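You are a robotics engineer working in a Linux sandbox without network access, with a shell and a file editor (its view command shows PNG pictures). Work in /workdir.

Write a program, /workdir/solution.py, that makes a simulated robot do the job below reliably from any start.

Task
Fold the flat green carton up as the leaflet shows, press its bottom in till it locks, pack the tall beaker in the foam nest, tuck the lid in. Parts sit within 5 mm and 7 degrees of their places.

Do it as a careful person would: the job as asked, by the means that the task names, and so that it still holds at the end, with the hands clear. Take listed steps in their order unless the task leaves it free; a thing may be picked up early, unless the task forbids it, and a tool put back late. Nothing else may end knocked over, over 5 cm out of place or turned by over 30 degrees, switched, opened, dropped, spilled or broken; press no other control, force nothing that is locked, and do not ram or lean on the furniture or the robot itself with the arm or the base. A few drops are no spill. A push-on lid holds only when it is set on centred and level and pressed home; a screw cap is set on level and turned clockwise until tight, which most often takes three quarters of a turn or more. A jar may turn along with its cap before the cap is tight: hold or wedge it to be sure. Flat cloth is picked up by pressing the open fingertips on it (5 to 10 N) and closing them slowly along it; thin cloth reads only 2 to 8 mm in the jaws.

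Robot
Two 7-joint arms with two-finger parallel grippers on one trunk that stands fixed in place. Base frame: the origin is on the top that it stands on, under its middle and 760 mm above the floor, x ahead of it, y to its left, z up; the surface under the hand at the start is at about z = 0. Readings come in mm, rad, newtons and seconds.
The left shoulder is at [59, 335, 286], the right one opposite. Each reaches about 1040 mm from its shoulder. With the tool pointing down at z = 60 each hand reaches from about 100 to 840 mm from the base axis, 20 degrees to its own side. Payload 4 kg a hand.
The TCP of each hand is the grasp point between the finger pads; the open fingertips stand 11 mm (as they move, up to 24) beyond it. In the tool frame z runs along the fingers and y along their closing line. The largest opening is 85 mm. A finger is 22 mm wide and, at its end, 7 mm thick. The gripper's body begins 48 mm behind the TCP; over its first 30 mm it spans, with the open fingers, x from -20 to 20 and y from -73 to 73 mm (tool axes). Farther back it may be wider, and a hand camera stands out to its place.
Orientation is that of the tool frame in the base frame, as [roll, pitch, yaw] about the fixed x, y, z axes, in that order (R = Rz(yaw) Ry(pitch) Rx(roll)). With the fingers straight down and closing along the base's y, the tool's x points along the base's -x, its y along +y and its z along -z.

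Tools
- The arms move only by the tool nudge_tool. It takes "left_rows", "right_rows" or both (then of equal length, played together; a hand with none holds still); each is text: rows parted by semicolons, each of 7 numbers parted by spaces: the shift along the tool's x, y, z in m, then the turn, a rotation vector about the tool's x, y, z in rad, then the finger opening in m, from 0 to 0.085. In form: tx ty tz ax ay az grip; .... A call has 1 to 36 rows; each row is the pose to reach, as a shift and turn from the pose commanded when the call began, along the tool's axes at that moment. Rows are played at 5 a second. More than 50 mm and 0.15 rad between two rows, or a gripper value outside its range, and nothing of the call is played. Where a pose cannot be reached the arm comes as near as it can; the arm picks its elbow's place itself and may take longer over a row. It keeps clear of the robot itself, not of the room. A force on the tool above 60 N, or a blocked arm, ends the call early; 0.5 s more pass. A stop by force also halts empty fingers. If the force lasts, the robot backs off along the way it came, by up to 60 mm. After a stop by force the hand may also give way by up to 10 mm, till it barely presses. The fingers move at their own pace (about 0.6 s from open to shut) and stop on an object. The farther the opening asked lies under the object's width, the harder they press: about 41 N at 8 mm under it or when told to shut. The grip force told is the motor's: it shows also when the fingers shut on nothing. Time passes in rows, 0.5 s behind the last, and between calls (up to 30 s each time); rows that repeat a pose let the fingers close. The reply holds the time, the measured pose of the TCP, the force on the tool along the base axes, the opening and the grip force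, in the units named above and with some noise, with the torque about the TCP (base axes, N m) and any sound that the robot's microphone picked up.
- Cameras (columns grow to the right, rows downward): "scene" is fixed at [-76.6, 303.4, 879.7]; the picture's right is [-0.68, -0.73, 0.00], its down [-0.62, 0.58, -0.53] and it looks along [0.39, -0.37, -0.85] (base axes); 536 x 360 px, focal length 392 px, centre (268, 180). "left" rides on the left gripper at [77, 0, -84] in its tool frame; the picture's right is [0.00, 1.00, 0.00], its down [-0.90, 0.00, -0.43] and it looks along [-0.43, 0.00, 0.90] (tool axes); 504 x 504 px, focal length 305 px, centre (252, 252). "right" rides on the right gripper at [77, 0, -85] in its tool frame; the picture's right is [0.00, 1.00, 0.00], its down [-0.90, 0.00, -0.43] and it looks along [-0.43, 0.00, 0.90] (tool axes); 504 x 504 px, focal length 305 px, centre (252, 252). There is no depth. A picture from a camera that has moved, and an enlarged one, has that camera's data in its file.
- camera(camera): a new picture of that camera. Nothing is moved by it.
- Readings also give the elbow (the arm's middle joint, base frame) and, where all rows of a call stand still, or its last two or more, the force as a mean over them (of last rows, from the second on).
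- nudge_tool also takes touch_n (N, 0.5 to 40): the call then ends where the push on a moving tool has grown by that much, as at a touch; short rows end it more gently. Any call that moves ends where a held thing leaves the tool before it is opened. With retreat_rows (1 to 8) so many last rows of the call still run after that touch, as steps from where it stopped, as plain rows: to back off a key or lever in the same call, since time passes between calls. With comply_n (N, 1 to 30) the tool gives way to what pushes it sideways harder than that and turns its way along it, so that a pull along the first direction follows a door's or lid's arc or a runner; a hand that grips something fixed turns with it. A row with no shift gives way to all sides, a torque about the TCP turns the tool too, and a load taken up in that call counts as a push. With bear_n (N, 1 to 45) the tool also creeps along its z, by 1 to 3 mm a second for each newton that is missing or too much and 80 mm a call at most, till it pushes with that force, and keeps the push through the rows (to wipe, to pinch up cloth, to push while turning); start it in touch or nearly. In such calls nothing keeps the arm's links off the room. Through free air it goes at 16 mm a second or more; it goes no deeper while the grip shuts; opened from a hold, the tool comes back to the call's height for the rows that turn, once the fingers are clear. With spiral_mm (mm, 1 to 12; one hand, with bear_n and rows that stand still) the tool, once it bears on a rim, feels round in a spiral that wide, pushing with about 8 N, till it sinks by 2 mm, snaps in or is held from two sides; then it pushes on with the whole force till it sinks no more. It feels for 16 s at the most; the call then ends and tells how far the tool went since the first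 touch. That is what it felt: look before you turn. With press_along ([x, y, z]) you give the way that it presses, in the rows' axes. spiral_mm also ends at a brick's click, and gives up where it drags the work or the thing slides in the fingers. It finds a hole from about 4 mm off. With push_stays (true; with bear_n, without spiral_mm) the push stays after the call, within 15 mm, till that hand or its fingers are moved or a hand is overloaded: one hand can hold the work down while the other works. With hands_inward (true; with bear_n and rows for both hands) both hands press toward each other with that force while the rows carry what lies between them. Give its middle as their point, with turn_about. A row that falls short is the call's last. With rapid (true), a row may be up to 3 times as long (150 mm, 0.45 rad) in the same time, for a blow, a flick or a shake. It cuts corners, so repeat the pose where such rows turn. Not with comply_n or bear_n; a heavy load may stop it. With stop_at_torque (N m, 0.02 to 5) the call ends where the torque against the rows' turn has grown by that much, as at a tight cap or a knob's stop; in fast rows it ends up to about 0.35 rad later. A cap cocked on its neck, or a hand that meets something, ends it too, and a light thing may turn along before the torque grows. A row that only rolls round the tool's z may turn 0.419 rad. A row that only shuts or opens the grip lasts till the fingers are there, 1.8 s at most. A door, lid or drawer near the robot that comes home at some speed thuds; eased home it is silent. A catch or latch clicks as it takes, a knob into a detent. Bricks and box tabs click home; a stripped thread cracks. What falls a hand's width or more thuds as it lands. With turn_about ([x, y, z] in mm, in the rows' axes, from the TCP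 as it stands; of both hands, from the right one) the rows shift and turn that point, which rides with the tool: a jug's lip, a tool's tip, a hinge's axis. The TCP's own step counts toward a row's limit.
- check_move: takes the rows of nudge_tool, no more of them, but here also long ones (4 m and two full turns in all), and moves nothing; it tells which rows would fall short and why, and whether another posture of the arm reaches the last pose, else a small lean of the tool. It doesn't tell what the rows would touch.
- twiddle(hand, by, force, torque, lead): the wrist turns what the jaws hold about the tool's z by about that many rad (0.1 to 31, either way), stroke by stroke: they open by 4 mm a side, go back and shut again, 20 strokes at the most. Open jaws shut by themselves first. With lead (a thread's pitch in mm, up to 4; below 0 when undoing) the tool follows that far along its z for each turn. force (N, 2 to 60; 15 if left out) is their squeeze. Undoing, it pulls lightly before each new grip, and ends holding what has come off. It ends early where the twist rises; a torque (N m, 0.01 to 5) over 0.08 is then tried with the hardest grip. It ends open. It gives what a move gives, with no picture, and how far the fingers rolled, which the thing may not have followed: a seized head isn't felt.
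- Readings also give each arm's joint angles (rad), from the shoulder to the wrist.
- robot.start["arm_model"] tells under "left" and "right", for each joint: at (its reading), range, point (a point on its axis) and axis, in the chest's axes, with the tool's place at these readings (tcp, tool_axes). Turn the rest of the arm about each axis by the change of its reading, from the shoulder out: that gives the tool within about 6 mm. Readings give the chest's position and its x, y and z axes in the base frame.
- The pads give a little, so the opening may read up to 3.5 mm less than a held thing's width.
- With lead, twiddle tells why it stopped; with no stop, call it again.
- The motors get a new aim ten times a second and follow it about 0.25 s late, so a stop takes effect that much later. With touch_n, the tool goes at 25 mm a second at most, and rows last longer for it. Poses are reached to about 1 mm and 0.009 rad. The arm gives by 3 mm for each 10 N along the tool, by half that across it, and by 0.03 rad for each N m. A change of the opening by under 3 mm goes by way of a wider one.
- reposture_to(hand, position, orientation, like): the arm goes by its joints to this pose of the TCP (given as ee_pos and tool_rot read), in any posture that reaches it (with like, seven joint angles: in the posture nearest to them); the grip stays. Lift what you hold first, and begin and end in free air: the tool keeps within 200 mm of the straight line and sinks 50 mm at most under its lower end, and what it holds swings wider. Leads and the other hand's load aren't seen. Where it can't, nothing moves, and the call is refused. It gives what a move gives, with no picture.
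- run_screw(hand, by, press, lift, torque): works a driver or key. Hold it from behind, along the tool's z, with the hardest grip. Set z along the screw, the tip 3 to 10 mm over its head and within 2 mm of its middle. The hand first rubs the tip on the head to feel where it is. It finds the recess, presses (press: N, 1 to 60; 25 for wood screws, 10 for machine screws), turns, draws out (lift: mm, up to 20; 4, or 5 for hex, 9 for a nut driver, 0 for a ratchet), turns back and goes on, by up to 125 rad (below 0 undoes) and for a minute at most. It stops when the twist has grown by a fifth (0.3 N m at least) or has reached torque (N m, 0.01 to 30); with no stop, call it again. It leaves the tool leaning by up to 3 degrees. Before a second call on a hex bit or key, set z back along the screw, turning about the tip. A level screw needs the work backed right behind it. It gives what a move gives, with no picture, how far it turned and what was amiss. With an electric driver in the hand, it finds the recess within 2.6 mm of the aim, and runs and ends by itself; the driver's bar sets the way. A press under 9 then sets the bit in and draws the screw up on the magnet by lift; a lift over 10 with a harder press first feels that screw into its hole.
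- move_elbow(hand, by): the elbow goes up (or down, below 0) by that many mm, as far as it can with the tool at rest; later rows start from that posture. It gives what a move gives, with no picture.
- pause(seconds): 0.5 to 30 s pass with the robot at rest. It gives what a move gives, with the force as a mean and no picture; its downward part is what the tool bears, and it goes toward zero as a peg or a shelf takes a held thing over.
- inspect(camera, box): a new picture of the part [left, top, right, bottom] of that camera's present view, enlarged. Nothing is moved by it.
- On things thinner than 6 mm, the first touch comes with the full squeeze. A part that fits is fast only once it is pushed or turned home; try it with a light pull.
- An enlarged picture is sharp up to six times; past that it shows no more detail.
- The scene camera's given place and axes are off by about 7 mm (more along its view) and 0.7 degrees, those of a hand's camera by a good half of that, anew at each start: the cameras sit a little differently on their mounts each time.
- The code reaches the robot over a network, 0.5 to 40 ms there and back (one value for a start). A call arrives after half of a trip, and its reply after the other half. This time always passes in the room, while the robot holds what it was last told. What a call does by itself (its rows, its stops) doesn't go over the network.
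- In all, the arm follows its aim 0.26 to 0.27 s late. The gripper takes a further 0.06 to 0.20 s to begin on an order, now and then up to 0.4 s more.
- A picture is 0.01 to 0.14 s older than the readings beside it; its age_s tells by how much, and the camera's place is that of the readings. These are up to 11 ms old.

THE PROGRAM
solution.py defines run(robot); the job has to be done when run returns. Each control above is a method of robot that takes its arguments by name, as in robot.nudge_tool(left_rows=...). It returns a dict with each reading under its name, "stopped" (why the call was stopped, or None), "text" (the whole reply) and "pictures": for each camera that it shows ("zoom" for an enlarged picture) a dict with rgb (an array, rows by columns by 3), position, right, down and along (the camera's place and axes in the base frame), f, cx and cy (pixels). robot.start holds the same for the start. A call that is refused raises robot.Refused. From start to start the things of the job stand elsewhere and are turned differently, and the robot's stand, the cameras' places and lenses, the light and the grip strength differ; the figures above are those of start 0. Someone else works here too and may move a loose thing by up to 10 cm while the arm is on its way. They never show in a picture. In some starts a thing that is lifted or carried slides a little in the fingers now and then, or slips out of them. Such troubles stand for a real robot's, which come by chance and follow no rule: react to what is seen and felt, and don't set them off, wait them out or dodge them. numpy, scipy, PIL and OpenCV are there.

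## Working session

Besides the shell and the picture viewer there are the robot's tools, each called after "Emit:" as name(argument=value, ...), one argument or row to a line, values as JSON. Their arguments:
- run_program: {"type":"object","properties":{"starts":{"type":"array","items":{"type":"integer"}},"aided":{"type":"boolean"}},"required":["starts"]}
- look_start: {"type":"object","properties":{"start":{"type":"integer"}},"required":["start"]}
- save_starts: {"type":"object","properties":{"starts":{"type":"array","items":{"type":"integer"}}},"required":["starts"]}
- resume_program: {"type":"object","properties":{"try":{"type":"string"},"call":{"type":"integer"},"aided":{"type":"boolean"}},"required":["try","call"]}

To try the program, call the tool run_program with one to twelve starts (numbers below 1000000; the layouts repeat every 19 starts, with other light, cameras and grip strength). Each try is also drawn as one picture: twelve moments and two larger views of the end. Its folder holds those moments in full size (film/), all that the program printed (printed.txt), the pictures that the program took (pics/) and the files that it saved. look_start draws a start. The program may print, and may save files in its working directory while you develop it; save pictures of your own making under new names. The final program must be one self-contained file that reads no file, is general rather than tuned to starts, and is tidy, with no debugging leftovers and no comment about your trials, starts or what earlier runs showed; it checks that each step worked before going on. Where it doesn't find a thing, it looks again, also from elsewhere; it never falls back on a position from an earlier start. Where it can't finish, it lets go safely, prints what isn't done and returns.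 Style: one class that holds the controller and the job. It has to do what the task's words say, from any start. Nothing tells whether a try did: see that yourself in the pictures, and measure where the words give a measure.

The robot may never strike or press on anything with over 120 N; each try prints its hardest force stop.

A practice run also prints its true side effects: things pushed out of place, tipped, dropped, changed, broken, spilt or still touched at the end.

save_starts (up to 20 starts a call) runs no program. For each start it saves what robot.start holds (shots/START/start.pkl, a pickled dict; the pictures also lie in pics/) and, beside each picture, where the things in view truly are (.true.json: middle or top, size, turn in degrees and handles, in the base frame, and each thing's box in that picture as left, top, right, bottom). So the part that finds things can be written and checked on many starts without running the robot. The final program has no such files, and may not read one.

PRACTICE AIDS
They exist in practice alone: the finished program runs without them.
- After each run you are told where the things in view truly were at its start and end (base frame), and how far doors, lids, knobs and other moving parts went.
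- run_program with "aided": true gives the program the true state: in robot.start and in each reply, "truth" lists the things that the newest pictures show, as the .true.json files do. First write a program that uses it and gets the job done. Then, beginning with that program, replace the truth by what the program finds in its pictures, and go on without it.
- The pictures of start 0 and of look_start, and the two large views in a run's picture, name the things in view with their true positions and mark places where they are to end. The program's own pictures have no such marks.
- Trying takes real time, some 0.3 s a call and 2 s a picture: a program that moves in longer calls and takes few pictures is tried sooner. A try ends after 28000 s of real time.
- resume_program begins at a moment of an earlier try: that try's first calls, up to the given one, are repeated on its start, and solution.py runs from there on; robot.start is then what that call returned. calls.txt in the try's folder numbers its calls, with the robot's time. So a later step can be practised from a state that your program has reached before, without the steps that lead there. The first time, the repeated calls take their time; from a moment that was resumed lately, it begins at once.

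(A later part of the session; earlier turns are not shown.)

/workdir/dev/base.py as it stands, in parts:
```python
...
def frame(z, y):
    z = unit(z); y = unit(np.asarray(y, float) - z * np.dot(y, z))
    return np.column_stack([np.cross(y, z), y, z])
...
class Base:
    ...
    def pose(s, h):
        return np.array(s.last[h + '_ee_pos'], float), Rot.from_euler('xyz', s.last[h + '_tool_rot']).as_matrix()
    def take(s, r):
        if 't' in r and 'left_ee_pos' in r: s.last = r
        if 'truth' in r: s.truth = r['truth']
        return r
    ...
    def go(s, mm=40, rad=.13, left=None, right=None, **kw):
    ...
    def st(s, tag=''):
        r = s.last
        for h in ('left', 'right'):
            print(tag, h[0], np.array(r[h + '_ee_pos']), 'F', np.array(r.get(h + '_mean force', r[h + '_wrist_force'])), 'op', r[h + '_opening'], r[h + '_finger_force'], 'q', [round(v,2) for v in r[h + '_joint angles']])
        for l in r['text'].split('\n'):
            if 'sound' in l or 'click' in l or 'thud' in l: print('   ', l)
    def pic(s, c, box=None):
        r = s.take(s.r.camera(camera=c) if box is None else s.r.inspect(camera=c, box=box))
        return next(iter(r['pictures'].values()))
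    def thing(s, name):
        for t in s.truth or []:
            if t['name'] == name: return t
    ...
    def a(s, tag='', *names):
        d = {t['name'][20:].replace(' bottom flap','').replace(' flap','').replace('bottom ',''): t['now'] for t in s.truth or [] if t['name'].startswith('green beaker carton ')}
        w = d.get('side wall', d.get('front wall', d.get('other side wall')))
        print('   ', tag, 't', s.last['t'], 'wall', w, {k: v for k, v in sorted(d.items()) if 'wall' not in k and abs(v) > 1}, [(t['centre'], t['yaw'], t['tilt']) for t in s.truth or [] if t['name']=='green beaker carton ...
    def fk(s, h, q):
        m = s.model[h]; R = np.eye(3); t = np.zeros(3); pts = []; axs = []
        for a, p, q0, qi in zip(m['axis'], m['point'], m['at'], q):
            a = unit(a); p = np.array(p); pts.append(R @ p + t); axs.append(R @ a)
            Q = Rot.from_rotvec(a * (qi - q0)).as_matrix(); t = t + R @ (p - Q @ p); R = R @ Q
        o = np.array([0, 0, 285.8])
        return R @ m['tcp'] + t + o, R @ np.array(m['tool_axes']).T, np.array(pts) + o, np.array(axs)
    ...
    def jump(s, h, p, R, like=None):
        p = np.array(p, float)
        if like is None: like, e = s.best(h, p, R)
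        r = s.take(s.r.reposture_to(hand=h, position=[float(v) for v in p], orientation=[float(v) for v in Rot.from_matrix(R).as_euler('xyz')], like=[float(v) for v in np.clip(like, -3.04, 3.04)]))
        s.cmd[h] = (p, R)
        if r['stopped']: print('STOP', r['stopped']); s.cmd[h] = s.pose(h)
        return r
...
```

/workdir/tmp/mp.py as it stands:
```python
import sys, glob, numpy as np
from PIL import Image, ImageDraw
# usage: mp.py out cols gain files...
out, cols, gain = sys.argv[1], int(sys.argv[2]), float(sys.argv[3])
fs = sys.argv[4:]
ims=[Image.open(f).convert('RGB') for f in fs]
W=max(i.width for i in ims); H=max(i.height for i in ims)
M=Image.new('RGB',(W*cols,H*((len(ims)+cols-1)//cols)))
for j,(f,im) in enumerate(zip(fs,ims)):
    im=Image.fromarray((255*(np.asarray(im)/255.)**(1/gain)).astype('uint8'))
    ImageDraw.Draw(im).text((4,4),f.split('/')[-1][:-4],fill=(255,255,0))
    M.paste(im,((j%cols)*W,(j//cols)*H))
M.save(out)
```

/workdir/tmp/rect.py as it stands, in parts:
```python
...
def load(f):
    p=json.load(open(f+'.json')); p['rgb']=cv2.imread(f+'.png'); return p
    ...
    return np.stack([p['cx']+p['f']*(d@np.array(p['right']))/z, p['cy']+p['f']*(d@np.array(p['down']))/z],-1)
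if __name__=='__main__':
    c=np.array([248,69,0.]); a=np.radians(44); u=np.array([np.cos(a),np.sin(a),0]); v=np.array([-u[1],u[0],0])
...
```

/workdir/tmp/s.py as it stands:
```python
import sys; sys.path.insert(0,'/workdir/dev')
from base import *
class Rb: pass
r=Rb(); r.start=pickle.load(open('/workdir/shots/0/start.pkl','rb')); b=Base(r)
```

```bash
cd /workdir
cat > tmp/s1.py <<'E'
exec(open('/workdir/tmp/s.py').read())
print(b.fk('left',[-1.01, 0.8, -1.53, 2.4, 0.61, 0.51, -0.89])[2])
print(b.fk('left',[0]*7)[2], b.fk('left',[0]*7)[3], b.fk('left',[0]*7)[:2])
print(b.fk('right',[0]*7)[2], b.fk('right',[0]*7)[3], b.fk('right',[0]*7)[:2])
import glob
for k in range(19):
    t=json.load(open(glob.glob(f'shots/{k}/pics/*scene*.true.json')[0])); t=t if isinstance(t,list) else t.get('things',t)
    allt={}
    for f in glob.glob(f'shots/{k}/pics/*.true.json'):
        t=json.load(open(f)); t=t if isinstance(t,list) else t.get('things',t)
        for x in t: allt[x['name']]=x
    s=pickle.load(open(f'shots/{k}/start.pkl','rb'))
    g=lambda n:(allt[n]['centre'][:2]+[allt[n]['yaw'],allt[n].get('tilt')]) if n in allt else None
    print(k,g('green beaker carton'),g('foam nest'),g('tall beaker'),g('beaker board'),np.round(s['left_ee_pos']),np.round(s['right_ee_pos']))
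E
python tmp/s1.py; python tmp/mp.py tmp/m.png 2 1.5 runs/017_start0/film/05*.png runs/018_start0/pics/122_right.png runs/011_start0/pics/023_right.png runs/022_start0/film/11*
```

```text
[[ 60.  330.  157.5]
 [ 55.5 332.9 285.8]
 [130.3 464.  432.4]
 [208.4 588.  583.6]
 [268.9 419.3 476.9]
 [300.5 335.5 420.5]
 [300.3 246.  278.9]]
[[  60.   330.   157.5]
 [  60.   335.4  285.8]
 [  60.   341.7  496.2]
 [  60.   335.3  706.6]
 [  60.   329.   915.1]
 [  60.   328.8 1021. ]
 [  60.   328.7 1188.5]] [[ 0.  0. -1.]
 [-0.  1.  0.]
 [-0.  0.  1.]
 [-0.  1.  0.]
 [ 0.  0.  1.]
 [-0.  1. -0.]
 [ 0.  0.  1.]] (array([  60. ,  328.7, 1330.5]), array([[-1.,  0.,  0.],
       [-0., -1.,  0.],
       [ 0.,  0.,  1.]]))
[[  60.  -330.   157.5]
 [  60.  -335.4  285.8]
 [  60.  -341.7  496.2]
 [  60.  -335.4  706.6]
 [  60.  -329.   915. ]
 [  59.9 -328.8 1021. ]
 [  60.  -328.6 1188.5]] [[ 0.  0.  1.]
 [-0.  1.  0.]
 [-0. -0. -1.]
 [-0.  1. -0.]
 [ 0.  0. -1.]
 [ 0.  1. -0.]
 [ 0.  0. -1.]] (array([  60.1, -328.6, 1330.5]), array([[-1.,  0., -0.],
       [-0., -1., -0.],
       [-0., -0.,  1.]]))
0 [248.0, 69.0, 44.0, 0] [198.0, -94.0, -68.0, 0] [344.0, -71.0, -138.0, 0] None [506. 198. 244.] [ 497. -219.  261.]
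1 [335.0, 315.0, -149.0, 0] [159.0, 25.0, -32.0, 0] [333.0, -46.0, 85.0, 0] None [471. 581. 298.] [376.   1. 236.]
2 [291.0, 129.0, 38.0, 0] [257.0, -135.0, 76.0, 0] [418.0, -169.0, -132.0, 0] None [435. 149. 271.] [ 432. -159.  285.]
3 [271.0, 124.0, 34.0, 0] [241.0, -90.0, -18.0, 0] [478.0, -95.0, 85.0, 41] None [404. 220. 294.] [ 436. -146.  342.]
4 [346.0, 154.0, -166.0, 0] [189.0, -110.0, 139.0, 0] [320.0, -261.0, 2.0, 89] None [417. 195. 329.] [ 440. -133.  280.]
5 [228.0, 299.0, -160.0, 0] [166.0, -10.0, 175.0, 8] [323.0, 46.0, -111.0, 0] None [432. 573. 323.] [375.  34. 321.]
6 [350.0, 368.0, -94.0, 0] [226.0, 38.0, -139.0, 0] [389.0, 11.0, 137.0, 0] [317.0, 34.0, -77.0, 0] [457. 488. 302.] [376.  23. 259.]
7 [310.0, 337.0, -103.0, 0] [211.0, 68.0, -96.0, 0] [371.0, 66.0, 52.0, 0] [305.0, 30.0, -98.0, 0] [410. 474. 287.] [376.  18. 251.]
8 [366.0, 385.0, 26.0, 0] [258.0, 169.0, 20.0, 0] [439.0, 134.0, -166.0, 0] None [411. 473. 268.] [374.  37. 301.]
9 [264.0, 116.0, -21.0, 0] [228.0, -182.0, 119.0, 0] [340.0, -157.0, 87.0, 0] None [441. 131. 271.] [ 495. -225.  287.]
10 [201.0, 145.0, -161.0, 0] [212.0, -129.0, -85.0, 0] [326.0, -71.0, -165.0, 0] None [416. 196. 319.] [ 431. -162.  254.]
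11 [293.0, 244.0, 117.0, 0] [184.0, -6.0, 133.0, 0] [336.0, 36.0, 90.0, 0] None [380. 435. 310.] [376.   7. 310.]
12 [367.0, 103.0, 138.0, 0] None [393.0, -141.0, -90.0, 0] None [420. 186. 330.] [ 472. -269.  273.]
13 [325.0, 227.0, -68.0, 0] [207.0, 3.0, -108.0, 0] [366.0, 45.0, 104.0, 0] None [512. 423. 312.] [375. -33. 329.]
14 [250.0, 344.0, 36.0, 0] [159.0, 147.0, 5.0, 0] [351.0, 91.0, -157.0, 0] None [440. 561. 294.] [372.  59. 336.]
15 [378.0, 250.0, 179.0, 0] [275.0, -30.0, -90.0, 0] [372.0, 25.0, 92.0, 0] None [500. 379. 279.] [376.  10. 317.]
16 None [202.0, -112.0, 101.0, 0] [303.0, -68.0, -70.0, 0] None [439. 320. 261.] [ 441. -131.  339.]
17 [349.0, 408.0, -175.0, 0] [220.0, 149.0, 174.0, 0] [319.0, 87.0, 69.0, 0] None [433. 454. 328.] [375.  26. 277.]
18 [424.0, 188.0, 6.0, 0] [211.0, -56.0, 115.0, 0] [467.0, -102.0, -108.0, 54] None [477. 260. 241.] [ 442. -129.  329.]
```

View /workdir/tmp/m.png

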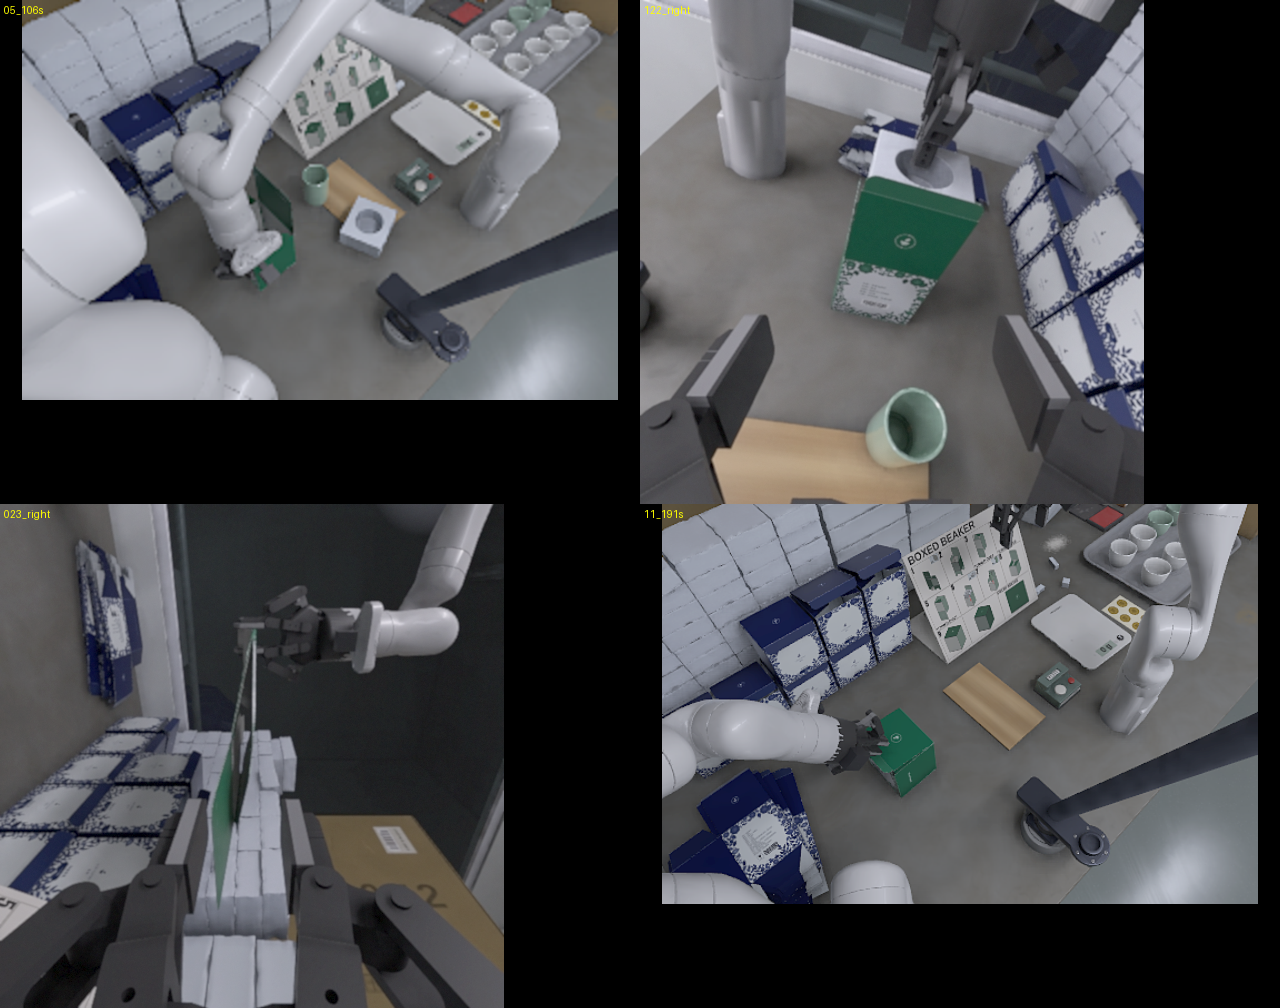

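```bash
cd /workdir
cat > tmp/lay.py <<'E'
exec(open('/workdir/tmp/s.py').read())
import glob, cv2
def truths(k):
    allt={}
    for f in glob.glob(f'/workdir/shots/{k}/pics/*.true.json'):
        t=json.load(open(f)); t=t if isinstance(t,list) else t.get('things',t)
        for x in t: allt[x['name']]=x
    return allt
if __name__=='__main__':
  tiles=[]
  for k in range(19):
    s=pickle.load(open(f'shots/{k}/start.pkl','rb')); T=truths(k)
    X,Y=np.meshgrid(np.arange(620,-60,-2.),np.arange(700,-320,-2.),indexing='ij')
    out=np.zeros(X.shape+(3,),'uint8')
    for c in ('scene',):
        p=s['pictures'][c]; d=np.stack([X,Y,X*0],-1)-p['position']; z=d@np.array(p['along'])
        im=cv2.remap(np.array(p['rgb']),(p['cx']+p['f']*(d@np.array(p['right']))/z).astype('f4'),(p['cy']+p['f']*(d@np.array(p['down']))/z).astype('f4'),cv2.INTER_LINEAR)
        out=(255*(im/255.)**.6).astype('uint8')
    px=lambda P:(int((700-P[1])/2),int((620-P[0])/2))
    for q in ((60,330),(0,0)): cv2.circle(out,px(q),23,(255,0,0),1)
    t=T.get('green beaker carton')
    if t:
        a=np.radians(t['yaw']); u=np.array([np.cos(a),np.sin(a)]); v=np.array([-u[1],u[0]]); c=np.array(t['centre'][:2])
        pts=[(-53,176),(53,176),(53,101),(150,101),(150,-124),(43,-124),(43,-60),(-53,-108)]
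        cv2.polylines(out,[np.array([px(c+u*a+v*bb) for a,bb in pts])],True,(255,255,0)); cv2.circle(out,px(c+137*u-117*v),4,(255,0,255),-1)
        print(k,(c+137*u-117*v).round(), round(np.linalg.norm(c+137*u-117*v-[60,330])))
    cv2.putText(out,str(k),(3,15),0,.6,(255,255,0)); tiles.append(out)
  tiles.append(out*0)
  Image.fromarray(np.vstack([np.hstack(tiles[i:i+4]) for i in range(0,20,4)])).save('tmp/m.png')
E
python tmp/lay.py
```

```text
0 [428.  80.] 445
1 [157. 345.] 98
2 [471. 121.] 461
3 [450. 104.] 451
4 [185. 234.] 157
5 [ 59. 362.] 32
6 [224. 239.] 187
7 [165. 230.] 145
8 [540. 340.] 481
9 [350. -42.] 472
10 [ 33. 211.] 122
11 [335. 419.] 289
12 [343. 282.] 288
13 [268.  56.] 344
14 [430. 330.] 370
15 [243. 369.] 187
17 [202. 513.] 232
18 [572.  86.] 568
```

View /workdir/tmp/m.png

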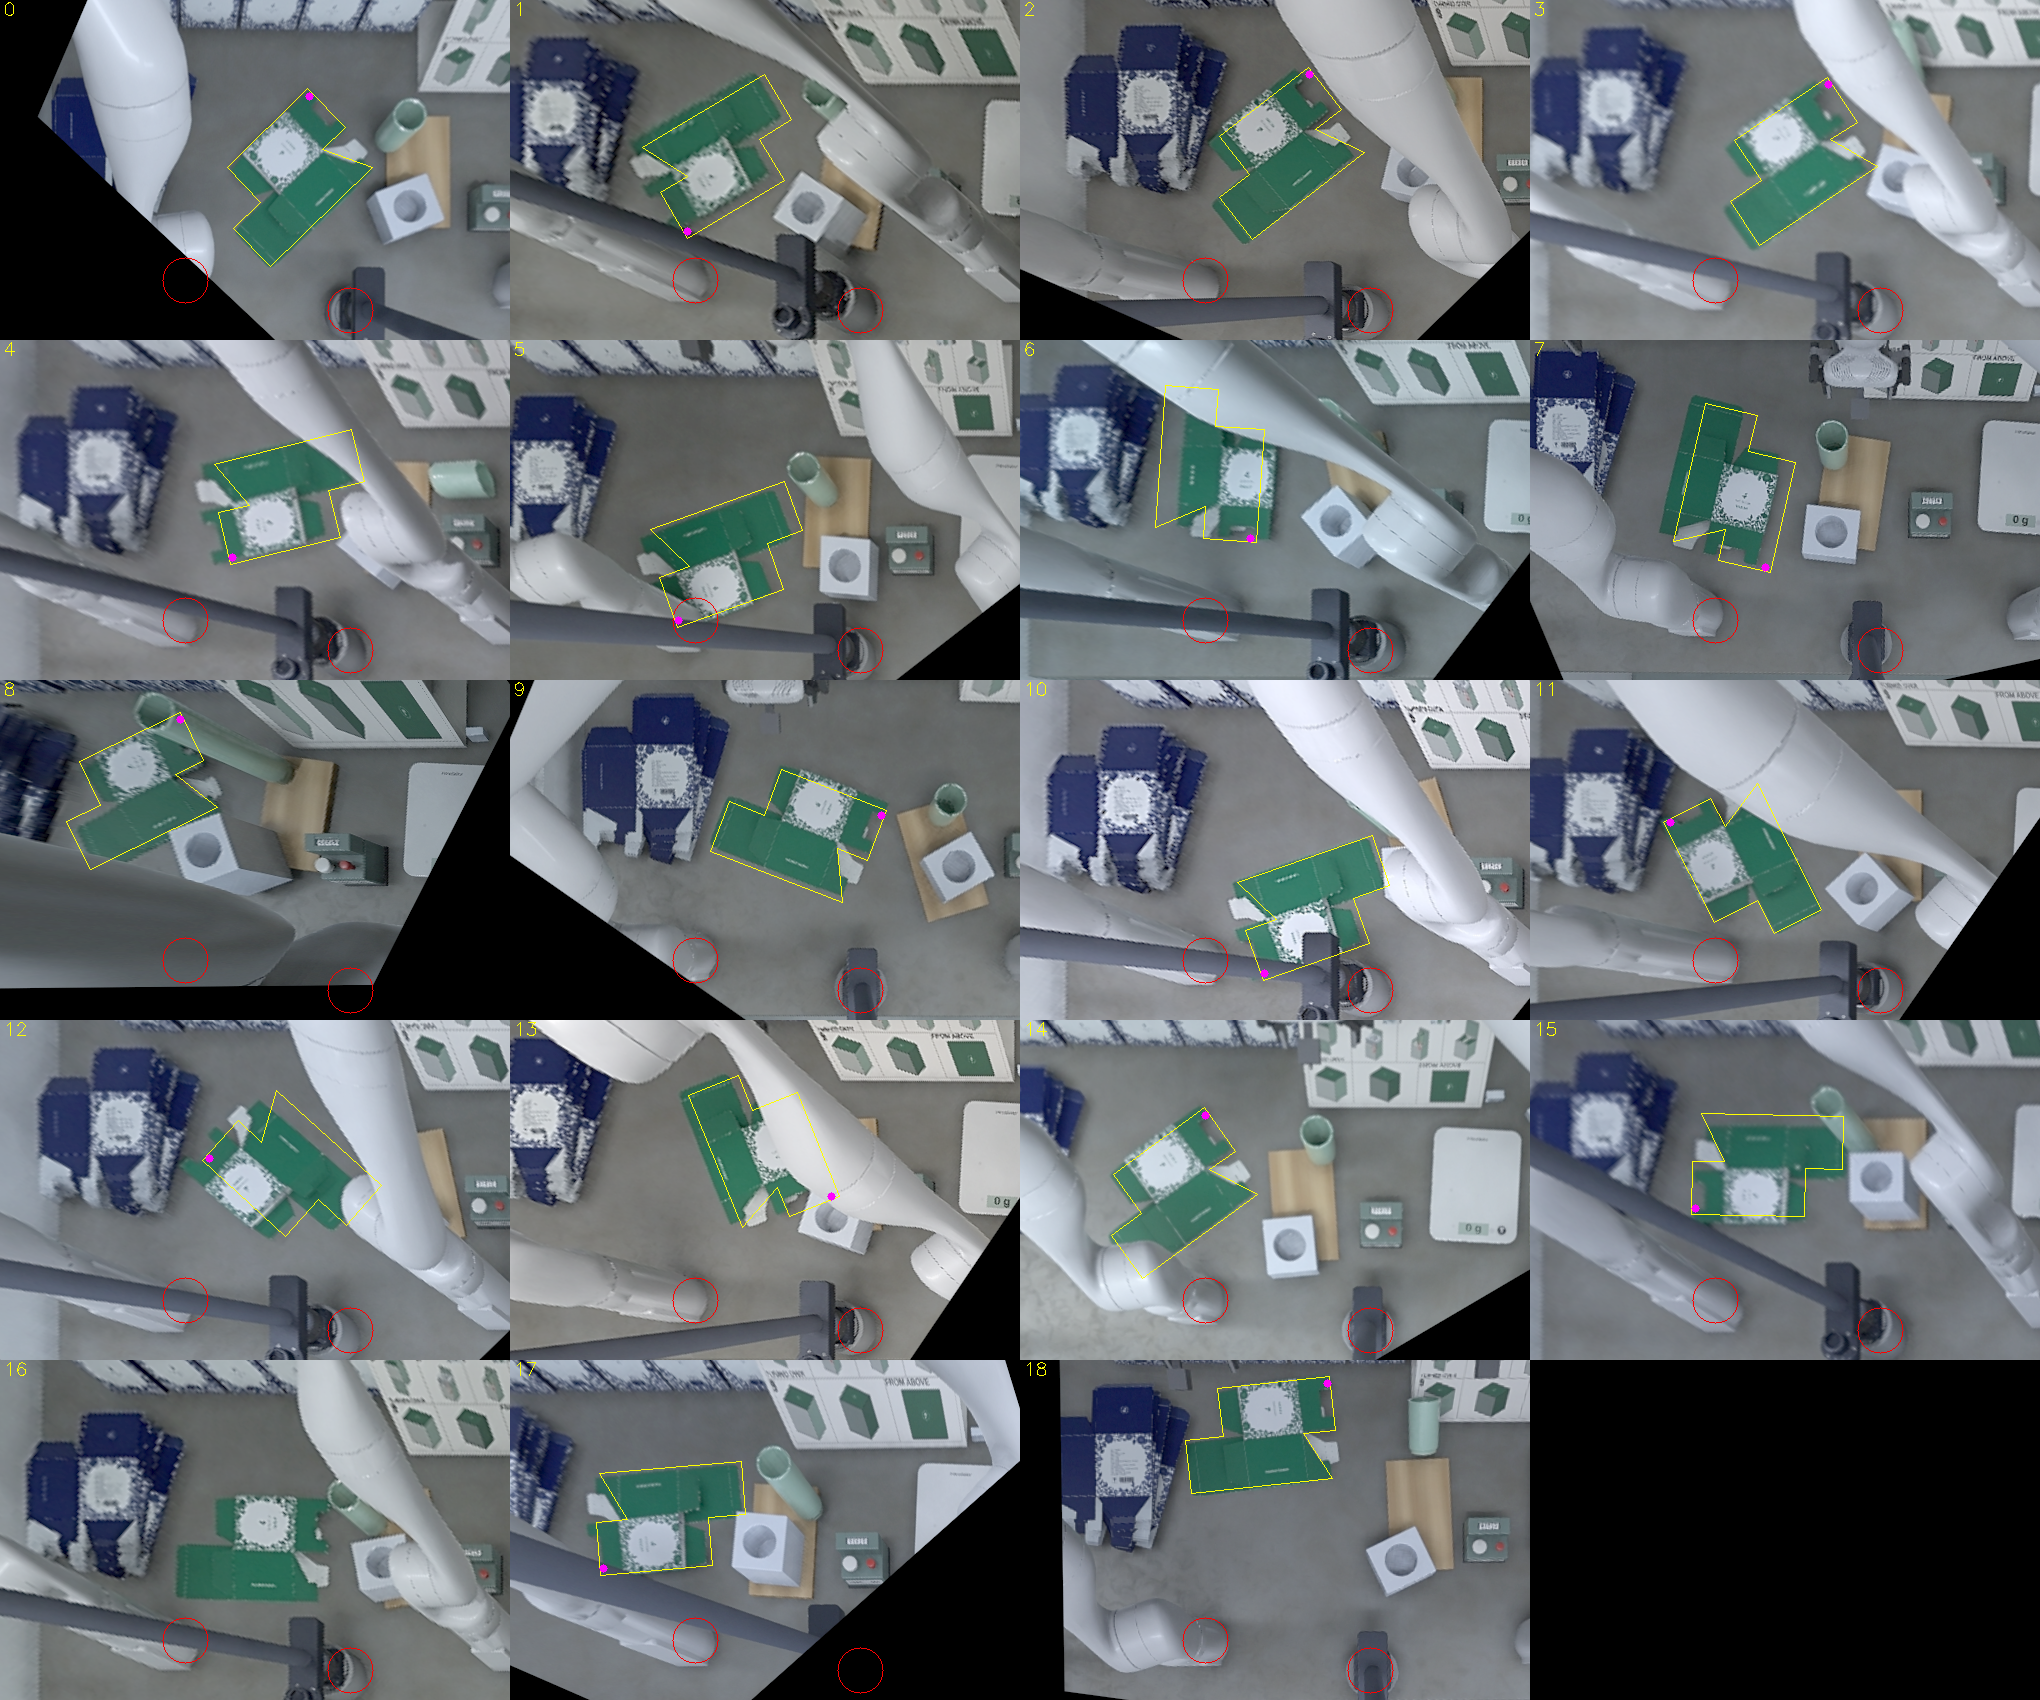

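```bash
cd /workdir
tail -4 runs/022_start0/calls.txt; cat > dev/t3.py <<'E'
def run(robot):
    b = Base(robot)
    b.take(robot.pause(seconds=.6)); b.cmd={h:b.pose(h) for h in b.cmd}
    b.grip['left']=15; b.grip['right']=85
    t0=b.last['t']; r=b.take(robot.move_elbow(hand='left',by=300)); print(r['t']-t0,r['left_elbow'],r['text'][:150]); b.st()
    b.pic('left')
    t=b.thing('green beaker carton'); a=np.radians(t['yaw']); u=np.array([np.cos(a),np.sin(a),0]); w=np.cross(u,Z)
    c=np.array(t['centre'])*[1,1,0]+w*49.5+u*1
    P=lambda a,f,z: c+u*a+w*f+Z*z
    def claw(f,z,gam,g):
        R=frame(-Z*np.cos(np.radians(gam))-w*np.sin(np.radians(gam)),-w)
        return (P(0,f,z)-R[:,2]*23.5+R[:,1]*g/2,R,g)
    def lid(e,r,gam):
        e=np.radians(e); return claw(-48.5+r*np.cos(e)-7*np.sin(e),121.5+r*np.sin(e)+max(0,7*np.sin(np.radians(gam))),gam,15)
    def tuck(e,tau,r=10,gam=30,g=17):
        e,d=np.radians([e,e-tau]); return claw(-48.5+96*np.cos(e)+r*np.cos(d)-.5*np.sin(d),121+96*np.sin(e)+r*np.sin(d)+.5*np.cos(d),gam,g)
    b.go(left=[lid(45,85,5),lid(30,85,15),lid(15,85,25),lid(4,88,30)],mm=15); b.a(4); print(b.last['left_elbow'])
    Rr=frame(w*.766-Z*.643,u)
    if Rr[2,0]<0: Rr=frame(w*.766-Z*.643,-u)
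    b.go(right=[(None,None,50)]*2)
    t0=b.last['t']; b.jump('right',P(0,-130,170),Rr); print(b.last['t']-t0)
    b.go(right=[(P(0,-49.5-18*.766-7,112),)],mm=20); b.st(); b.a()
    b.go(left=[claw(57,127,30,17)]); b.a('out')
    for e,tau in ((0,30),(1.5,60),(5,76),(10,87),(13,92),(13,104),(9,101)):
        b.go(left=[tuck(e,tau)]*2,mm=4); b.a((e,tau)); print(b.last['left_wrist_force'],b.last['right_wrist_force'])
    b.pic('left'); b.pic('right')
    p,R=b.cmd['left']; B=p+R[:,2]*23.5+R[:,1]*8.5
    def bb(B,g): return (B-R[:,2]*23.5-R[:,1]*g/2,R,g)
    b.go(left=[bb(B,24),bb(B,32),bb(B,32)]); b.a('open')
    B[2]=120
    b.go(left=[bb(B,32)],mm=3,touch_n=5); b.a('down'); b.st()
    b.go(left=[(b.cmd['left'][0]+Z*60+w*30,)],right=[(P(0,-130,170),)]); b.a('end'); b.pic('left')
E
sed -i "s/if abs(v) > 1}/if abs(v) > 1}/; s/if 'wall' not in k and abs(v) > 1}/if 'wall' not in k and abs(v) > 1 and not (k[:3] in ('not','ton') or 'hook' in k) * (abs(v-90)<.6)}/" dev/base.py; cat dev/base.py dev/t3.py > solution.py
```

```text
119 182.8 s camera
120 187.5 s nudge_tool
121 190.6 s nudge_tool
122 190.6 s camera
```

Emit:
resume_program(
  try="022_start0",
  call=120,
  aided=true,
)

```text
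start 0: the program ran to its end; ended at 222 s after 21 calls; force stops 0; side effects: none; picture: runs/023_start0/film.png
truly, at the start (base frame, mm): green beaker carton middle [248.0, 69.0, 0.0], turned 44.0 degrees; foam nest middle [198.0, -94.0, 32.0], turned -68.0 degrees; tall beaker middle [344.0, -71.0, 54.0], turned -138.0 degrees; tuck flap middle [557.0, 163.0, 235.0], turned to 63.0 degrees (shut 90.0, open 0.0); front wall middle [561.0, 163.0, 178.0], turned to 89.9 degrees (shut 0.0, open 90.0); lid middle [610.0, 163.0, 242.0], turned to 87.2 degrees (shut 90.0, open -15.0); other side wall middle [611.0, 217.0, 180.0], turned to 89.9 degrees (shut 0.0, open 90.0); tuck flap middle [563.0, 167.0, 111.0], turned to 58.0 degrees (shut 90.0, open 0.0); notched bottom flap middle [591.0, 163.0, 122.0], turned to 89.9 degrees (shut 90.0, open 0.0); tuck flap middle [570.0, 285.0, 133.0], turned to 86.0 degrees (shut 90.0, open 0.0); second dust flap middle [613.0, 81.0, 242.0], turned to 80.0 degrees (shut 90.0, open 0.0); other side wall middle [616.0, 101.0, 179.0], turned to 89.9 degrees (shut 0.0, open 90.0); first dust flap middle [614.0, -106.0, 242.0], turned to 80.0 degrees (shut 90.0, open 0.0); tuck flap middle [572.0, -71.0, 270.0], turned to 78.0 degrees (shut 90.0, open 0.0); tuck flap middle [570.0, 46.0, 267.0], turned to 87.0 degrees (shut 90.0, open 0.0); lid middle [617.0, 167.0, 120.0], turned to 90.1 degrees (shut 90.0, open -15.0)
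truly, at the end (base frame, mm): green beaker carton middle [304.0, 74.0, 60.0], turned -180.0 degrees; foam nest middle [301.0, 124.0, 27.0], turned 1.0 degrees; tall beaker middle [299.0, 123.0, 61.0], turned -75.0 degrees; green beaker carton tuck flap middle [303.0, 158.0, 187.0], turned to 18.7 degrees (shut 90.0, open 0.0); green beaker carton lid middle [304.0, 112.0, 152.0], turned to 49.7 degrees (shut 90.0, open 0.0); green beaker carton first dust flap middle [266.0, 127.0, 128.0], turned to 61.8 degrees (shut 90.0, open 0.0); green beaker carton second dust flap middle [339.0, 126.0, 128.0], turned to 63.5 degrees (shut 90.0, open 0.0); green beaker carton front wall middle [302.0, 173.0, 58.0], turned to 89.0 degrees (shut 90.0, open 4.0); green beaker carton side wall middle [248.0, 123.0, 59.0], turned to 89.0 degrees (shut 90.0, open 4.0); green beaker carton other side wall middle [357.0, 124.0, 59.0], turned to 89.0 degrees (shut 90.0, open 4.0); green beaker carton notched bottom flap middle [302.0, 144.0, 3.0], turned to 89.8 degrees (shut 90.0, open 0.0); green beaker carton second hooked bottom flap middle [338.0, 107.0, 2.0], turned to 89.8 degrees (shut 90.0, open 0.0); beaker board middle [282.0, -132.0, 4.0], turned -89.0 degrees; gift carton blank middle [310.0, 404.0, 15.0], turned -106.0 degrees; tuck flap middle [557.0, 163.0, 235.0], turned to 63.0 degrees (shut 90.0, open 0.0); front wall middle [561.0, 163.0, 178.0], turned to 89.9 degrees (shut 0.0, open 90.0)
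truly, parts that move: tuck flap turns from 90 (shut) to 0 (open) degrees: 63 at the start, 63 to 63 on the way, 63 at the end; front wall turns from 0 (shut) to 90 (open) degrees: 89.9 at the start, 89.9 to 89.9 on the way, 89.9 at the end; lid turns from 90 (shut) to -15 (open) degrees: 87.2 at the start, 87.2 to 87.2 on the way, 87.2 at the end; other side wall turns from 0 (shut) to 90 (open) degrees: 89.9 at the start, 89.9 to 89.9 on the way, 89.9 at the end; tuck flap turns from 90 (shut) to 0 (open) degrees: 58 at the start, 58 to 58 on the way, 58 at the end; notched bottom flap turns from 90 (shut) to 0 (open) degrees: 89.9 at the start, 89.9 to 89.9 on the way, 89.9 at the end; tuck flap turns from 90 (shut) to 0 (open) degrees: 86 at the start, 86 to 86 on the way, 86 at the end; second dust flap turns from 90 (shut) to 0 (open) degrees: 80 at the start, 80 to 80 on the way, 80 at the end
-1.3  0.   0.4] op 85.7 0.0 q [-0.9, 0.57, -1.91, 1.62, -2.61, -1.71, -0.99]
    4 t 192.9 wall 89.0 {'first dust': 87.6, 'lid': 86.1, 'second dust': 87.7, 'tuck': -22.0} [([303.0, 73.0, 60.0], 180.0, 90)]
[162.6, 438.4, 680.3]
12.700000000000017
 l [302.2 168.4 154.5] F [-0.2 -0.4  0.3] op 14.9 0.0 q [-0.75, 0.37, -0.96, 2.4, -0.48, 0.48, 0.26]
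 r [299.4  51.5 112. ] F [ 0.1 -0.1 -0.2] op 50.5 0.0 q [0.56, 0.64, 0.02, 2.41, 1.11, -0.84, -0.12]
     t 208.5 wall 89.0 {'first dust': 87.3, 'lid': 85.5, 'second dust': 87.4, 'tuck': -22.0} [([304.0, 75.0, 60.0], -180.0, 90)]
    out t 209.7 wall 89.0 {'first dust': 89.6, 'lid': 89.7, 'second dust': 89.6, 'tuck': -16.2} [([304.0, 75.0, 60.0], -180.0, 90)]
    (0, 30) t 211.1 wall 89.0 {'first dust': 90.1, 'lid': 90.1, 'second dust': 90.1, 'tuck': 29.4} [([304.0, 75.0, 60.0], -180.0, 90)]
[-0.3, 0.6, 1.0] [0.4, -0.7, 0.3]
    (1.5, 60) t 212.0 wall 89.0 {'first dust': 90.1, 'lid': 90.1, 'second dust': 90.1, 'tuck': 41.7} [([304.0, 74.0, 60.0], -180.0, 90)]
[0.4, 1.5, 1.7] [0.1, -1.1, -0.4]
    (5, 76) t 213.1 wall 89.0 {'first dust': 90.0, 'lid': 90.1, 'second dust': 90.0, 'tuck': 25.0} [([304.0, 74.0, 60.0], -180.0, 90)]
[-0.1, 1.2, 0.9] [-0.4, -1.7, -0.8]
    (10, 87) t 214.5 wall 89.0 {'first dust': 87.8, 'lid': 86.6, 'second dust': 88.0, 'tuck': 9.4} [([304.0, 75.0, 60.0], -180.0, 90)]
[0.1, 0.4, 0.1] [-0.1, 0.2, -0.3]
    (13, 92) t 215.6 wall 89.0 {'first dust': 86.4, 'lid': 84.0, 'second dust': 86.6, 'tuck': 9.4} [([304.0, 75.0, 60.0], -180.0, 90)]
[-0.3, -0.1, 1.0] [0.4, -1.0, -0.2]
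    (13, 104) t 216.5 wall 89.0 {'first dust': 86.5, 'lid': 84.1, 'second dust': 86.7, 'tuck': 8.9} [([304.0, 75.0, 60.0], -180.0, 90)]
[0.4, -0.1, 0.6] [0.6, -0.3, 0.7]
    (9, 101) t 217.9 wall 89.0 {'first dust': 88.7, 'lid': 88.2, 'second dust': 88.8, 'tuck': 8.8} [([304.0, 75.0, 60.0], -180.0, 90)]
[1.3, -0.6, -0.8] [-0.4, -0.4, -0.3]
    open t 219.0 wall 89.0 {'first dust': 89.8, 'lid': 90.0, 'second dust': 89.8, 'tuck': 11.3} [([304.0, 75.0, 60.0], -180.0, 90)]
    down t 220.6 wall 89.0 {'first dust': 89.5, 'lid': 89.4, 'second dust': 89.5, 'tuck': 50.9} [([304.0, 75.0, 60.0], -180.0, 90)]
 l [302.  181.5 132.1] F [ 0.9  2.  -0.1] op 32.3 0.7 q [-0.74, 0.45, -0.91, 2.43, -0.45, 0.39, 0.3]
 r [299.5  51.  112.3] F [ 0.2 -0.7  0.1] op 50.5 0.1 q [0.56, 0.64, 0.03, 2.41, 1.11, -0.84, -0.12]
    end t 221.7 wall 89.0 {'first dust': 61.8, 'lid': 49.7, 'second dust': 63.5, 'tuck': 18.7} [([304.0, 74.0, 60.0], -180.0, 90)]
```

```bash
cd /workdir; cat runs/023*/printed.txt | cut -c1-220 | head -14
```

```text
2.0999999999999943 [162.6, 305.7, 692.5] t: 190.7
left_ee_pos: [301.5, 100.7, 220.9]
left_tool_rot: [-3.054, -0.004, -0.002]
left_wrist_force: [0.5, -0.7, 1.2]
left_moment: [0.04, -0.02, 0.0]
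 l [301.5 100.7 220.9] F [ 0.5 -0.7  1.2] op 14.9 0.0 q [0.31, 0.26, -0.62, 1.92, 0.23, 1.09, -1.03]
 r [ 352.9 -250.2  380.4] F [-1.3  0.   0.4] op 85.7 0.0 q [-0.9, 0.57, -1.91, 1.62, -2.61, -1.71, -0.99]
    4 t 192.9 wall 89.0 {'first dust': 87.6, 'lid': 86.1, 'second dust': 87.7, 'tuck': -22.0} [([303.0, 73.0, 60.0], 180.0, 90)]
[162.6, 438.4, 680.3]
12.700000000000017
 l [302.2 168.4 154.5] F [-0.2 -0.4  0.3] op 14.9 0.0 q [-0.75, 0.37, -0.96, 2.4, -0.48, 0.48, 0.26]
 r [299.4  51.5 112. ] F [ 0.1 -0.1 -0.2] op 50.5 0.0 q [0.56, 0.64, 0.02, 2.41, 1.11, -0.84, -0.12]
     t 208.5 wall 89.0 {'first dust': 87.3, 'lid': 85.5, 'second dust': 87.4, 'tuck': -22.0} [([304.0, 75.0, 60.0], -180.0, 90)]
    out t 209.7 wall 89.0 {'first dust': 89.6, 'lid': 89.7, 'second dust': 89.6, 'tuck': -16.2} [([304.0, 75.0, 60.0], -180.0, 90)]
```

```bash
cd /workdir
sed -n 120,131p runs/023_start0/calls.txt | tr '\n' ';'; cat > dev/t3.py <<'E'
def run(robot):
    b = Base(robot)
    b.take(robot.pause(seconds=.6)); b.cmd={h:b.pose(h) for h in b.cmd}
    b.grip['left']=15; b.grip['right']=50
    b.pic('left'); b.pic('right')
    t=b.thing('green beaker carton'); a=np.radians(t['yaw']); u=np.array([np.cos(a),np.sin(a),0]); w=np.cross(u,Z)
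    c=np.array(t['centre'])*[1,1,0]+w*97.5+u*1+Z*120.5; print(c)
    P=lambda a,f,z: c+u*a+w*f+Z*z
    def claw(f,z,g,gam=30):
        R=frame(-Z*np.cos(np.radians(gam))-w*np.sin(np.radians(gam)),-w)
        return (P(0,f,z)-R[:,2]*(23.5-(g/85)**2*12.5)+R[:,1]*g/2,R,g)
    b.go(left=[claw(-2,8,15),claw(-2,8,26),claw(-2,8,38),claw(10,6,38)],mm=8); b.a('out')
    for f,z,g in ((12,-8,38),(6,-14,38),(1,-15,38),(1,-8,38),(1,-2,32),(1,4,26),(-4,5,26),(-3.5,4.5,20),(-2.5,4,15),(-1.5,4,10)):
        b.go(left=[claw(f,z,g)]*2,mm=4); b.a((f,z,g)); print(b.last['left_wrist_force'],b.last['right_wrist_force'])
    b.pic('left'); b.pic('right')
    p,R=b.cmd['left']; B=p+R[:,2]*23.5+R[:,1]*5
    def bb(B,g): return (B-R[:,2]*(23.5-(g/85)**2*12.5)-R[:,1]*g/2,R,g)
    b.go(left=[bb(B,16),bb(B,24),bb(B,32),bb(B,32)]); b.a('open')
    B[2]=118
    b.go(left=[bb(B,32)],mm=3,touch_n=5); b.a('down'); b.st()
    b.go(left=[(b.cmd['left'][0]+Z*60+w*30,)],right=[(b.cmd['right'][0]+Z*50-w*50,)]); b.a('end'); b.pic('left')
E
cat dev/base.py dev/t3.py > solution.py
```

```text
120 187.5 s nudge_tool;121 188.6 s pause;122 190.7 s move_elbow;123 190.7 s camera;124 192.9 s nudge_tool;125 194.2 s nudge_tool;126 206.9 s reposture_to;127 208.5 s nudge_tool;128 209.7 s nudge_tool;129 211.1 s nudge_tool;130 212.0 s nudge_tool;131 213.1 s nudge_tool;
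```

Emit:
resume_program(
  try="023_start0",
  call=127,
  aided=true,
)

```text
start 0: the program ran to its end; ended at 227 s after 20 calls; force stops 0; side effects: none; picture: runs/024_start0/film.png
truly, at the start (base frame, mm): green beaker carton middle [248.0, 69.0, 0.0], turned 44.0 degrees; foam nest middle [198.0, -94.0, 32.0], turned -68.0 degrees; tall beaker middle [344.0, -71.0, 54.0], turned -138.0 degrees; tuck flap middle [557.0, 163.0, 235.0], turned to 63.0 degrees (shut 90.0, open 0.0); front wall middle [561.0, 163.0, 178.0], turned to 89.9 degrees (shut 0.0, open 90.0); lid middle [610.0, 163.0, 242.0], turned to 87.2 degrees (shut 90.0, open -15.0); other side wall middle [611.0, 217.0, 180.0], turned to 89.9 degrees (shut 0.0, open 90.0); tuck flap middle [563.0, 167.0, 111.0], turned to 58.0 degrees (shut 90.0, open 0.0); notched bottom flap middle [591.0, 163.0, 122.0], turned to 89.9 degrees (shut 90.0, open 0.0); tuck flap middle [570.0, 285.0, 133.0], turned to 86.0 degrees (shut 90.0, open 0.0); second dust flap middle [613.0, 81.0, 242.0], turned to 80.0 degrees (shut 90.0, open 0.0); other side wall middle [616.0, 101.0, 179.0], turned to 89.9 degrees (shut 0.0, open 90.0); first dust flap middle [614.0, -106.0, 242.0], turned to 80.0 degrees (shut 90.0, open 0.0); tuck flap middle [572.0, -71.0, 270.0], turned to 78.0 degrees (shut 90.0, open 0.0); tuck flap middle [570.0, 46.0, 267.0], turned to 87.0 degrees (shut 90.0, open 0.0); lid middle [617.0, 167.0, 120.0], turned to 90.1 degrees (shut 90.0, open -15.0)
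truly, at the end (base frame, mm): green beaker carton middle [305.0, 76.0, 60.0], turned 180.0 degrees; foam nest middle [303.0, 126.0, 27.0], turned 1.0 degrees; tall beaker middle [301.0, 125.0, 61.0], turned -75.0 degrees; green beaker carton tuck flap middle [305.0, 160.0, 184.0], turned to 38.1 degrees (shut 90.0, open 0.0); green beaker carton lid middle [305.0, 113.0, 152.0], turned to 49.6 degrees (shut 90.0, open 0.0); green beaker carton first dust flap middle [267.0, 129.0, 128.0], turned to 61.8 degrees (shut 90.0, open 0.0); green beaker carton second dust flap middle [340.0, 128.0, 128.0], turned to 63.5 degrees (shut 90.0, open 0.0); green beaker carton front wall middle [303.0, 175.0, 58.0], turned to 89.0 degrees (shut 90.0, open 4.0); green beaker carton side wall middle [249.0, 125.0, 59.0], turned to 89.0 degrees (shut 90.0, open 4.0); green beaker carton other side wall middle [358.0, 125.0, 59.0], turned to 89.0 degrees (shut 90.0, open 4.0); green beaker carton bottom tongue flap middle [305.0, 102.0, 1.0], turned to 89.6 degrees (shut 90.0, open 0.0); green beaker carton second hooked bottom flap middle [339.0, 109.0, 2.0], turned to 89.8 degrees (shut 90.0, open 0.0); green beaker carton notched bottom flap middle [303.0, 145.0, 3.0], turned to 89.8 degrees (shut 90.0, open 0.0); beaker board middle [282.0, -132.0, 4.0], turned -89.0 degrees; gift carton blank middle [310.0, 404.0, 15.0], turned -106.0 degrees; gift carton blank middle [323.0, 418.0, 30.0], turned -98.0 degrees
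truly, parts that move: tuck flap turns from 90 (shut) to 0 (open) degrees: 63 at the start, 63 to 63 on the way, 63 at the end; front wall turns from 0 (shut) to 90 (open) degrees: 89.9 at the start, 89.9 to 89.9 on the way, 89.9 at the end; lid turns from 90 (shut) to -15 (open) degrees: 87.2 at the start, 87.2 to 87.2 on the way, 87.2 at the end; other side wall turns from 0 (shut) to 90 (open) degrees: 89.9 at the start, 89.9 to 89.9 on the way, 89.9 at the end; tuck flap turns from 90 (shut) to 0 (open) degrees: 58 at the start, 58 to 58 on the way, 58 at the end; notched bottom flap turns from 90 (shut) to 0 (open) degrees: 89.9 at the start, 89.9 to 89.9 on the way, 89.9 at the end; tuck flap turns from 90 (shut) to 0 (open) degrees: 86 at the start, 86 to 86 on the way, 86 at the end; second dust flap turns from 90 (shut) to 0 (open) degrees: 80 at the start, 80 to 80 on the way, 80 at the end
0)]
    (12, -8, 38) t 212.6 wall 89.0 {'first dust': 90.0, 'lid': 90.1, 'second dust': 90.0, 'tuck': 37.7} [([304.0, 75.0, 60.0], -180.0, 90)]
[0.5, 1.3, 0.6] [0.2, -0.2, 0.8]
    (6, -14, 38) t 213.9 wall 89.0 {'first dust': 89.8, 'lid': 90.0, 'second dust': 89.8, 'tuck': 65.6} [([304.0, 74.0, 60.0], 180.0, 90)]
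[-0.3, 2.4, 3.2] [-1.1, -3.2, -0.2]
    (1, -15, 38) t 215.0 wall 88.9 {'first dust': 89.6, 'lid': 89.7, 'second dust': 89.6, 'tuck': 71.0} [([304.0, 73.0, 60.0], -180.0, 90)]
[0.6, 6.5, 3.6] [-1.0, -5.2, 1.0]
    (1, -8, 38) t 216.2 wall 88.9 {'first dust': 89.2, 'lid': 89.1, 'second dust': 89.3, 'tuck': 72.3} [([304.0, 73.0, 60.0], -180.0, 90)]
[0.4, 3.9, -0.5] [-0.8, -5.0, 1.3]
    (1, -2, 32) t 217.8 wall 88.9 {'first dust': 89.9, 'lid': 90.0, 'second dust': 89.8, 'tuck': 56.4} [([305.0, 75.0, 60.0], 180.0, 90)]
[-0.3, 2.7, 0.1] [0.8, -2.9, 0.7]
    (1, 4, 26) t 218.9 wall 89.0 {'first dust': 88.5, 'lid': 87.6, 'second dust': 88.5, 'tuck': 39.2} [([304.0, 75.0, 60.0], -180.0, 90)]
[-1.4, 0.2, -0.1] [-0.1, -1.2, -0.8]
    (-4, 5, 26) t 220.1 wall 88.9 {'first dust': 88.7, 'lid': 88.0, 'second dust': 88.7, 'tuck': 40.7} [([304.0, 74.0, 60.0], 180.0, 89)]
[0.1, 6.0, 0.6] [0.2, -5.1, 1.6]
    (-3.5, 4.5, 20) t 221.0 wall 89.0 {'first dust': 88.7, 'lid': 88.0, 'second dust': 88.8, 'tuck': 42.2} [([305.0, 74.0, 60.0], -180.0, 90)]
[0.2, 4.9, 0.4] [0.1, -3.6, 0.3]
    (-2.5, 4, 15) t 221.9 wall 89.0 {'first dust': 88.8, 'lid': 88.1, 'second dust': 88.8, 'tuck': 42.1} [([305.0, 74.0, 60.0], 180.0, 90)]
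[0.1, 4.5, -0.1] [0.1, -3.0, 0.6]
    (-1.5, 4, 10) t 222.9 wall 89.0 {'first dust': 88.7, 'lid': 88.1, 'second dust': 88.8, 'tuck': 40.5} [([305.0, 74.0, 60.0], 180.0, 90)]
[1.3, 1.5, -0.2] [0.5, -2.3, -0.4]
    open t 224.2 wall 89.0 {'first dust': 86.2, 'lid': 83.6, 'second dust': 86.4, 'tuck': 38.5} [([305.0, 76.0, 60.0], 180.0, 90)]
STOP stopped in row 4 (left hand): the force on the tool changed by as much as was asked; the commanded pose now lies on the row's line, as far along as the tool got
    down t 225.8 wall 89.0 {'first dust': 90.0, 'lid': 90.1, 'second dust': 90.0, 'tuck': 38.3} [([305.0, 76.0, 60.0], 180.0, 90)]
 l [304.1 186.1 131.1] F [0.  0.4 1.3] op 31.8 0.5 q [-0.74, 0.45, -0.9, 2.42, -0.44, 0.41, 0.31]
 r [299.7  52.2 112.4] F [ 0.6  0.1 -0.7] op 50.5 0.1 q [0.57, 0.63, 0.04, 2.41, 1.11, -0.84, -0.13]
    end t 226.8 wall 89.0 {'first dust': 61.8, 'lid': 49.6, 'second dust': 63.5, 'tuck': 38.1} [([305.0, 76.0, 60.0], 180.0, 90)]
```

```bash
cd /workdir
cat > dev/t3.py <<'E'
def run(robot):
    b = Base(robot)
    b.take(robot.pause(seconds=.6)); b.cmd={h:b.pose(h) for h in b.cmd}
    b.grip['left']=15; b.grip['right']=50
    b.pic('left'); b.pic('right')
    t=b.thing('green beaker carton'); a=np.radians(t['yaw']); u=np.array([np.cos(a),np.sin(a),0]); w=np.cross(u,Z)
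    c=np.array(t['centre'])*[1,1,0]+w*97.5+u*1+Z*120.5; print(c)
    P=lambda a,f,z: c+u*a+w*f+Z*z
    L=lambda g: 10.5+57*(np.cos(np.arcsin(g/114-.1045))-.766)
    def claw(f,z,g,gam=3):
        R=frame(-Z*np.cos(np.radians(gam))-w*np.sin(np.radians(gam)),-w)
        return (P(0,f,z)-R[:,2]*L(g)+R[:,1]*g/2,R,g)
    def A(tag):
        d={t['name'][20:24]:t['now'] for t in b.truth if t['name'].startswith('green beaker carton ')}
        print(tag,'lid',d.get('lid'),'tuck',d.get('tuck'),'dust',d.get('firs'),b.thing('green beaker carton')['centre'][1],b.last['left_wrist_force'][1:],b.last['right_wrist_force'][1],[l for l in b.last['text'].split('\n') if not l.startswith(('left','right','t:','chest'))])
    b.go(left=[claw(-2,10,15,12),claw(-2,10,35,12),claw(-2,10,55,12),claw(-2,10,76,12),claw(12,6,76,12)],mm=15); A('out')
    for a in ((13,-8,76,12),(7,-14,76,12),(22,-10,76,12),(22,3,76),(13,3.5,76),(9,4.5,76),(4,4.5,76),(0,4,76),(-4,3,76),(-4,3,66),(-3,3,58),(-2,3,50),(0,3,42)):
        b.go(left=[claw(*a)]*2,mm=5); A(a)
    b.pic('left'); b.pic('right')
    b.go(left=[claw(4,3,42,0),claw(4,-3,42,0)],mm=3,touch_n=6); A('down')
    b.go(left=[(b.cmd['left'][0]+Z*60+w*30,)],right=[(b.cmd['right'][0]+Z*50-w*50,)]); A('end'); b.pic('left')
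E
cat dev/base.py dev/t3.py > solution.py
```

```text
(no output)
```

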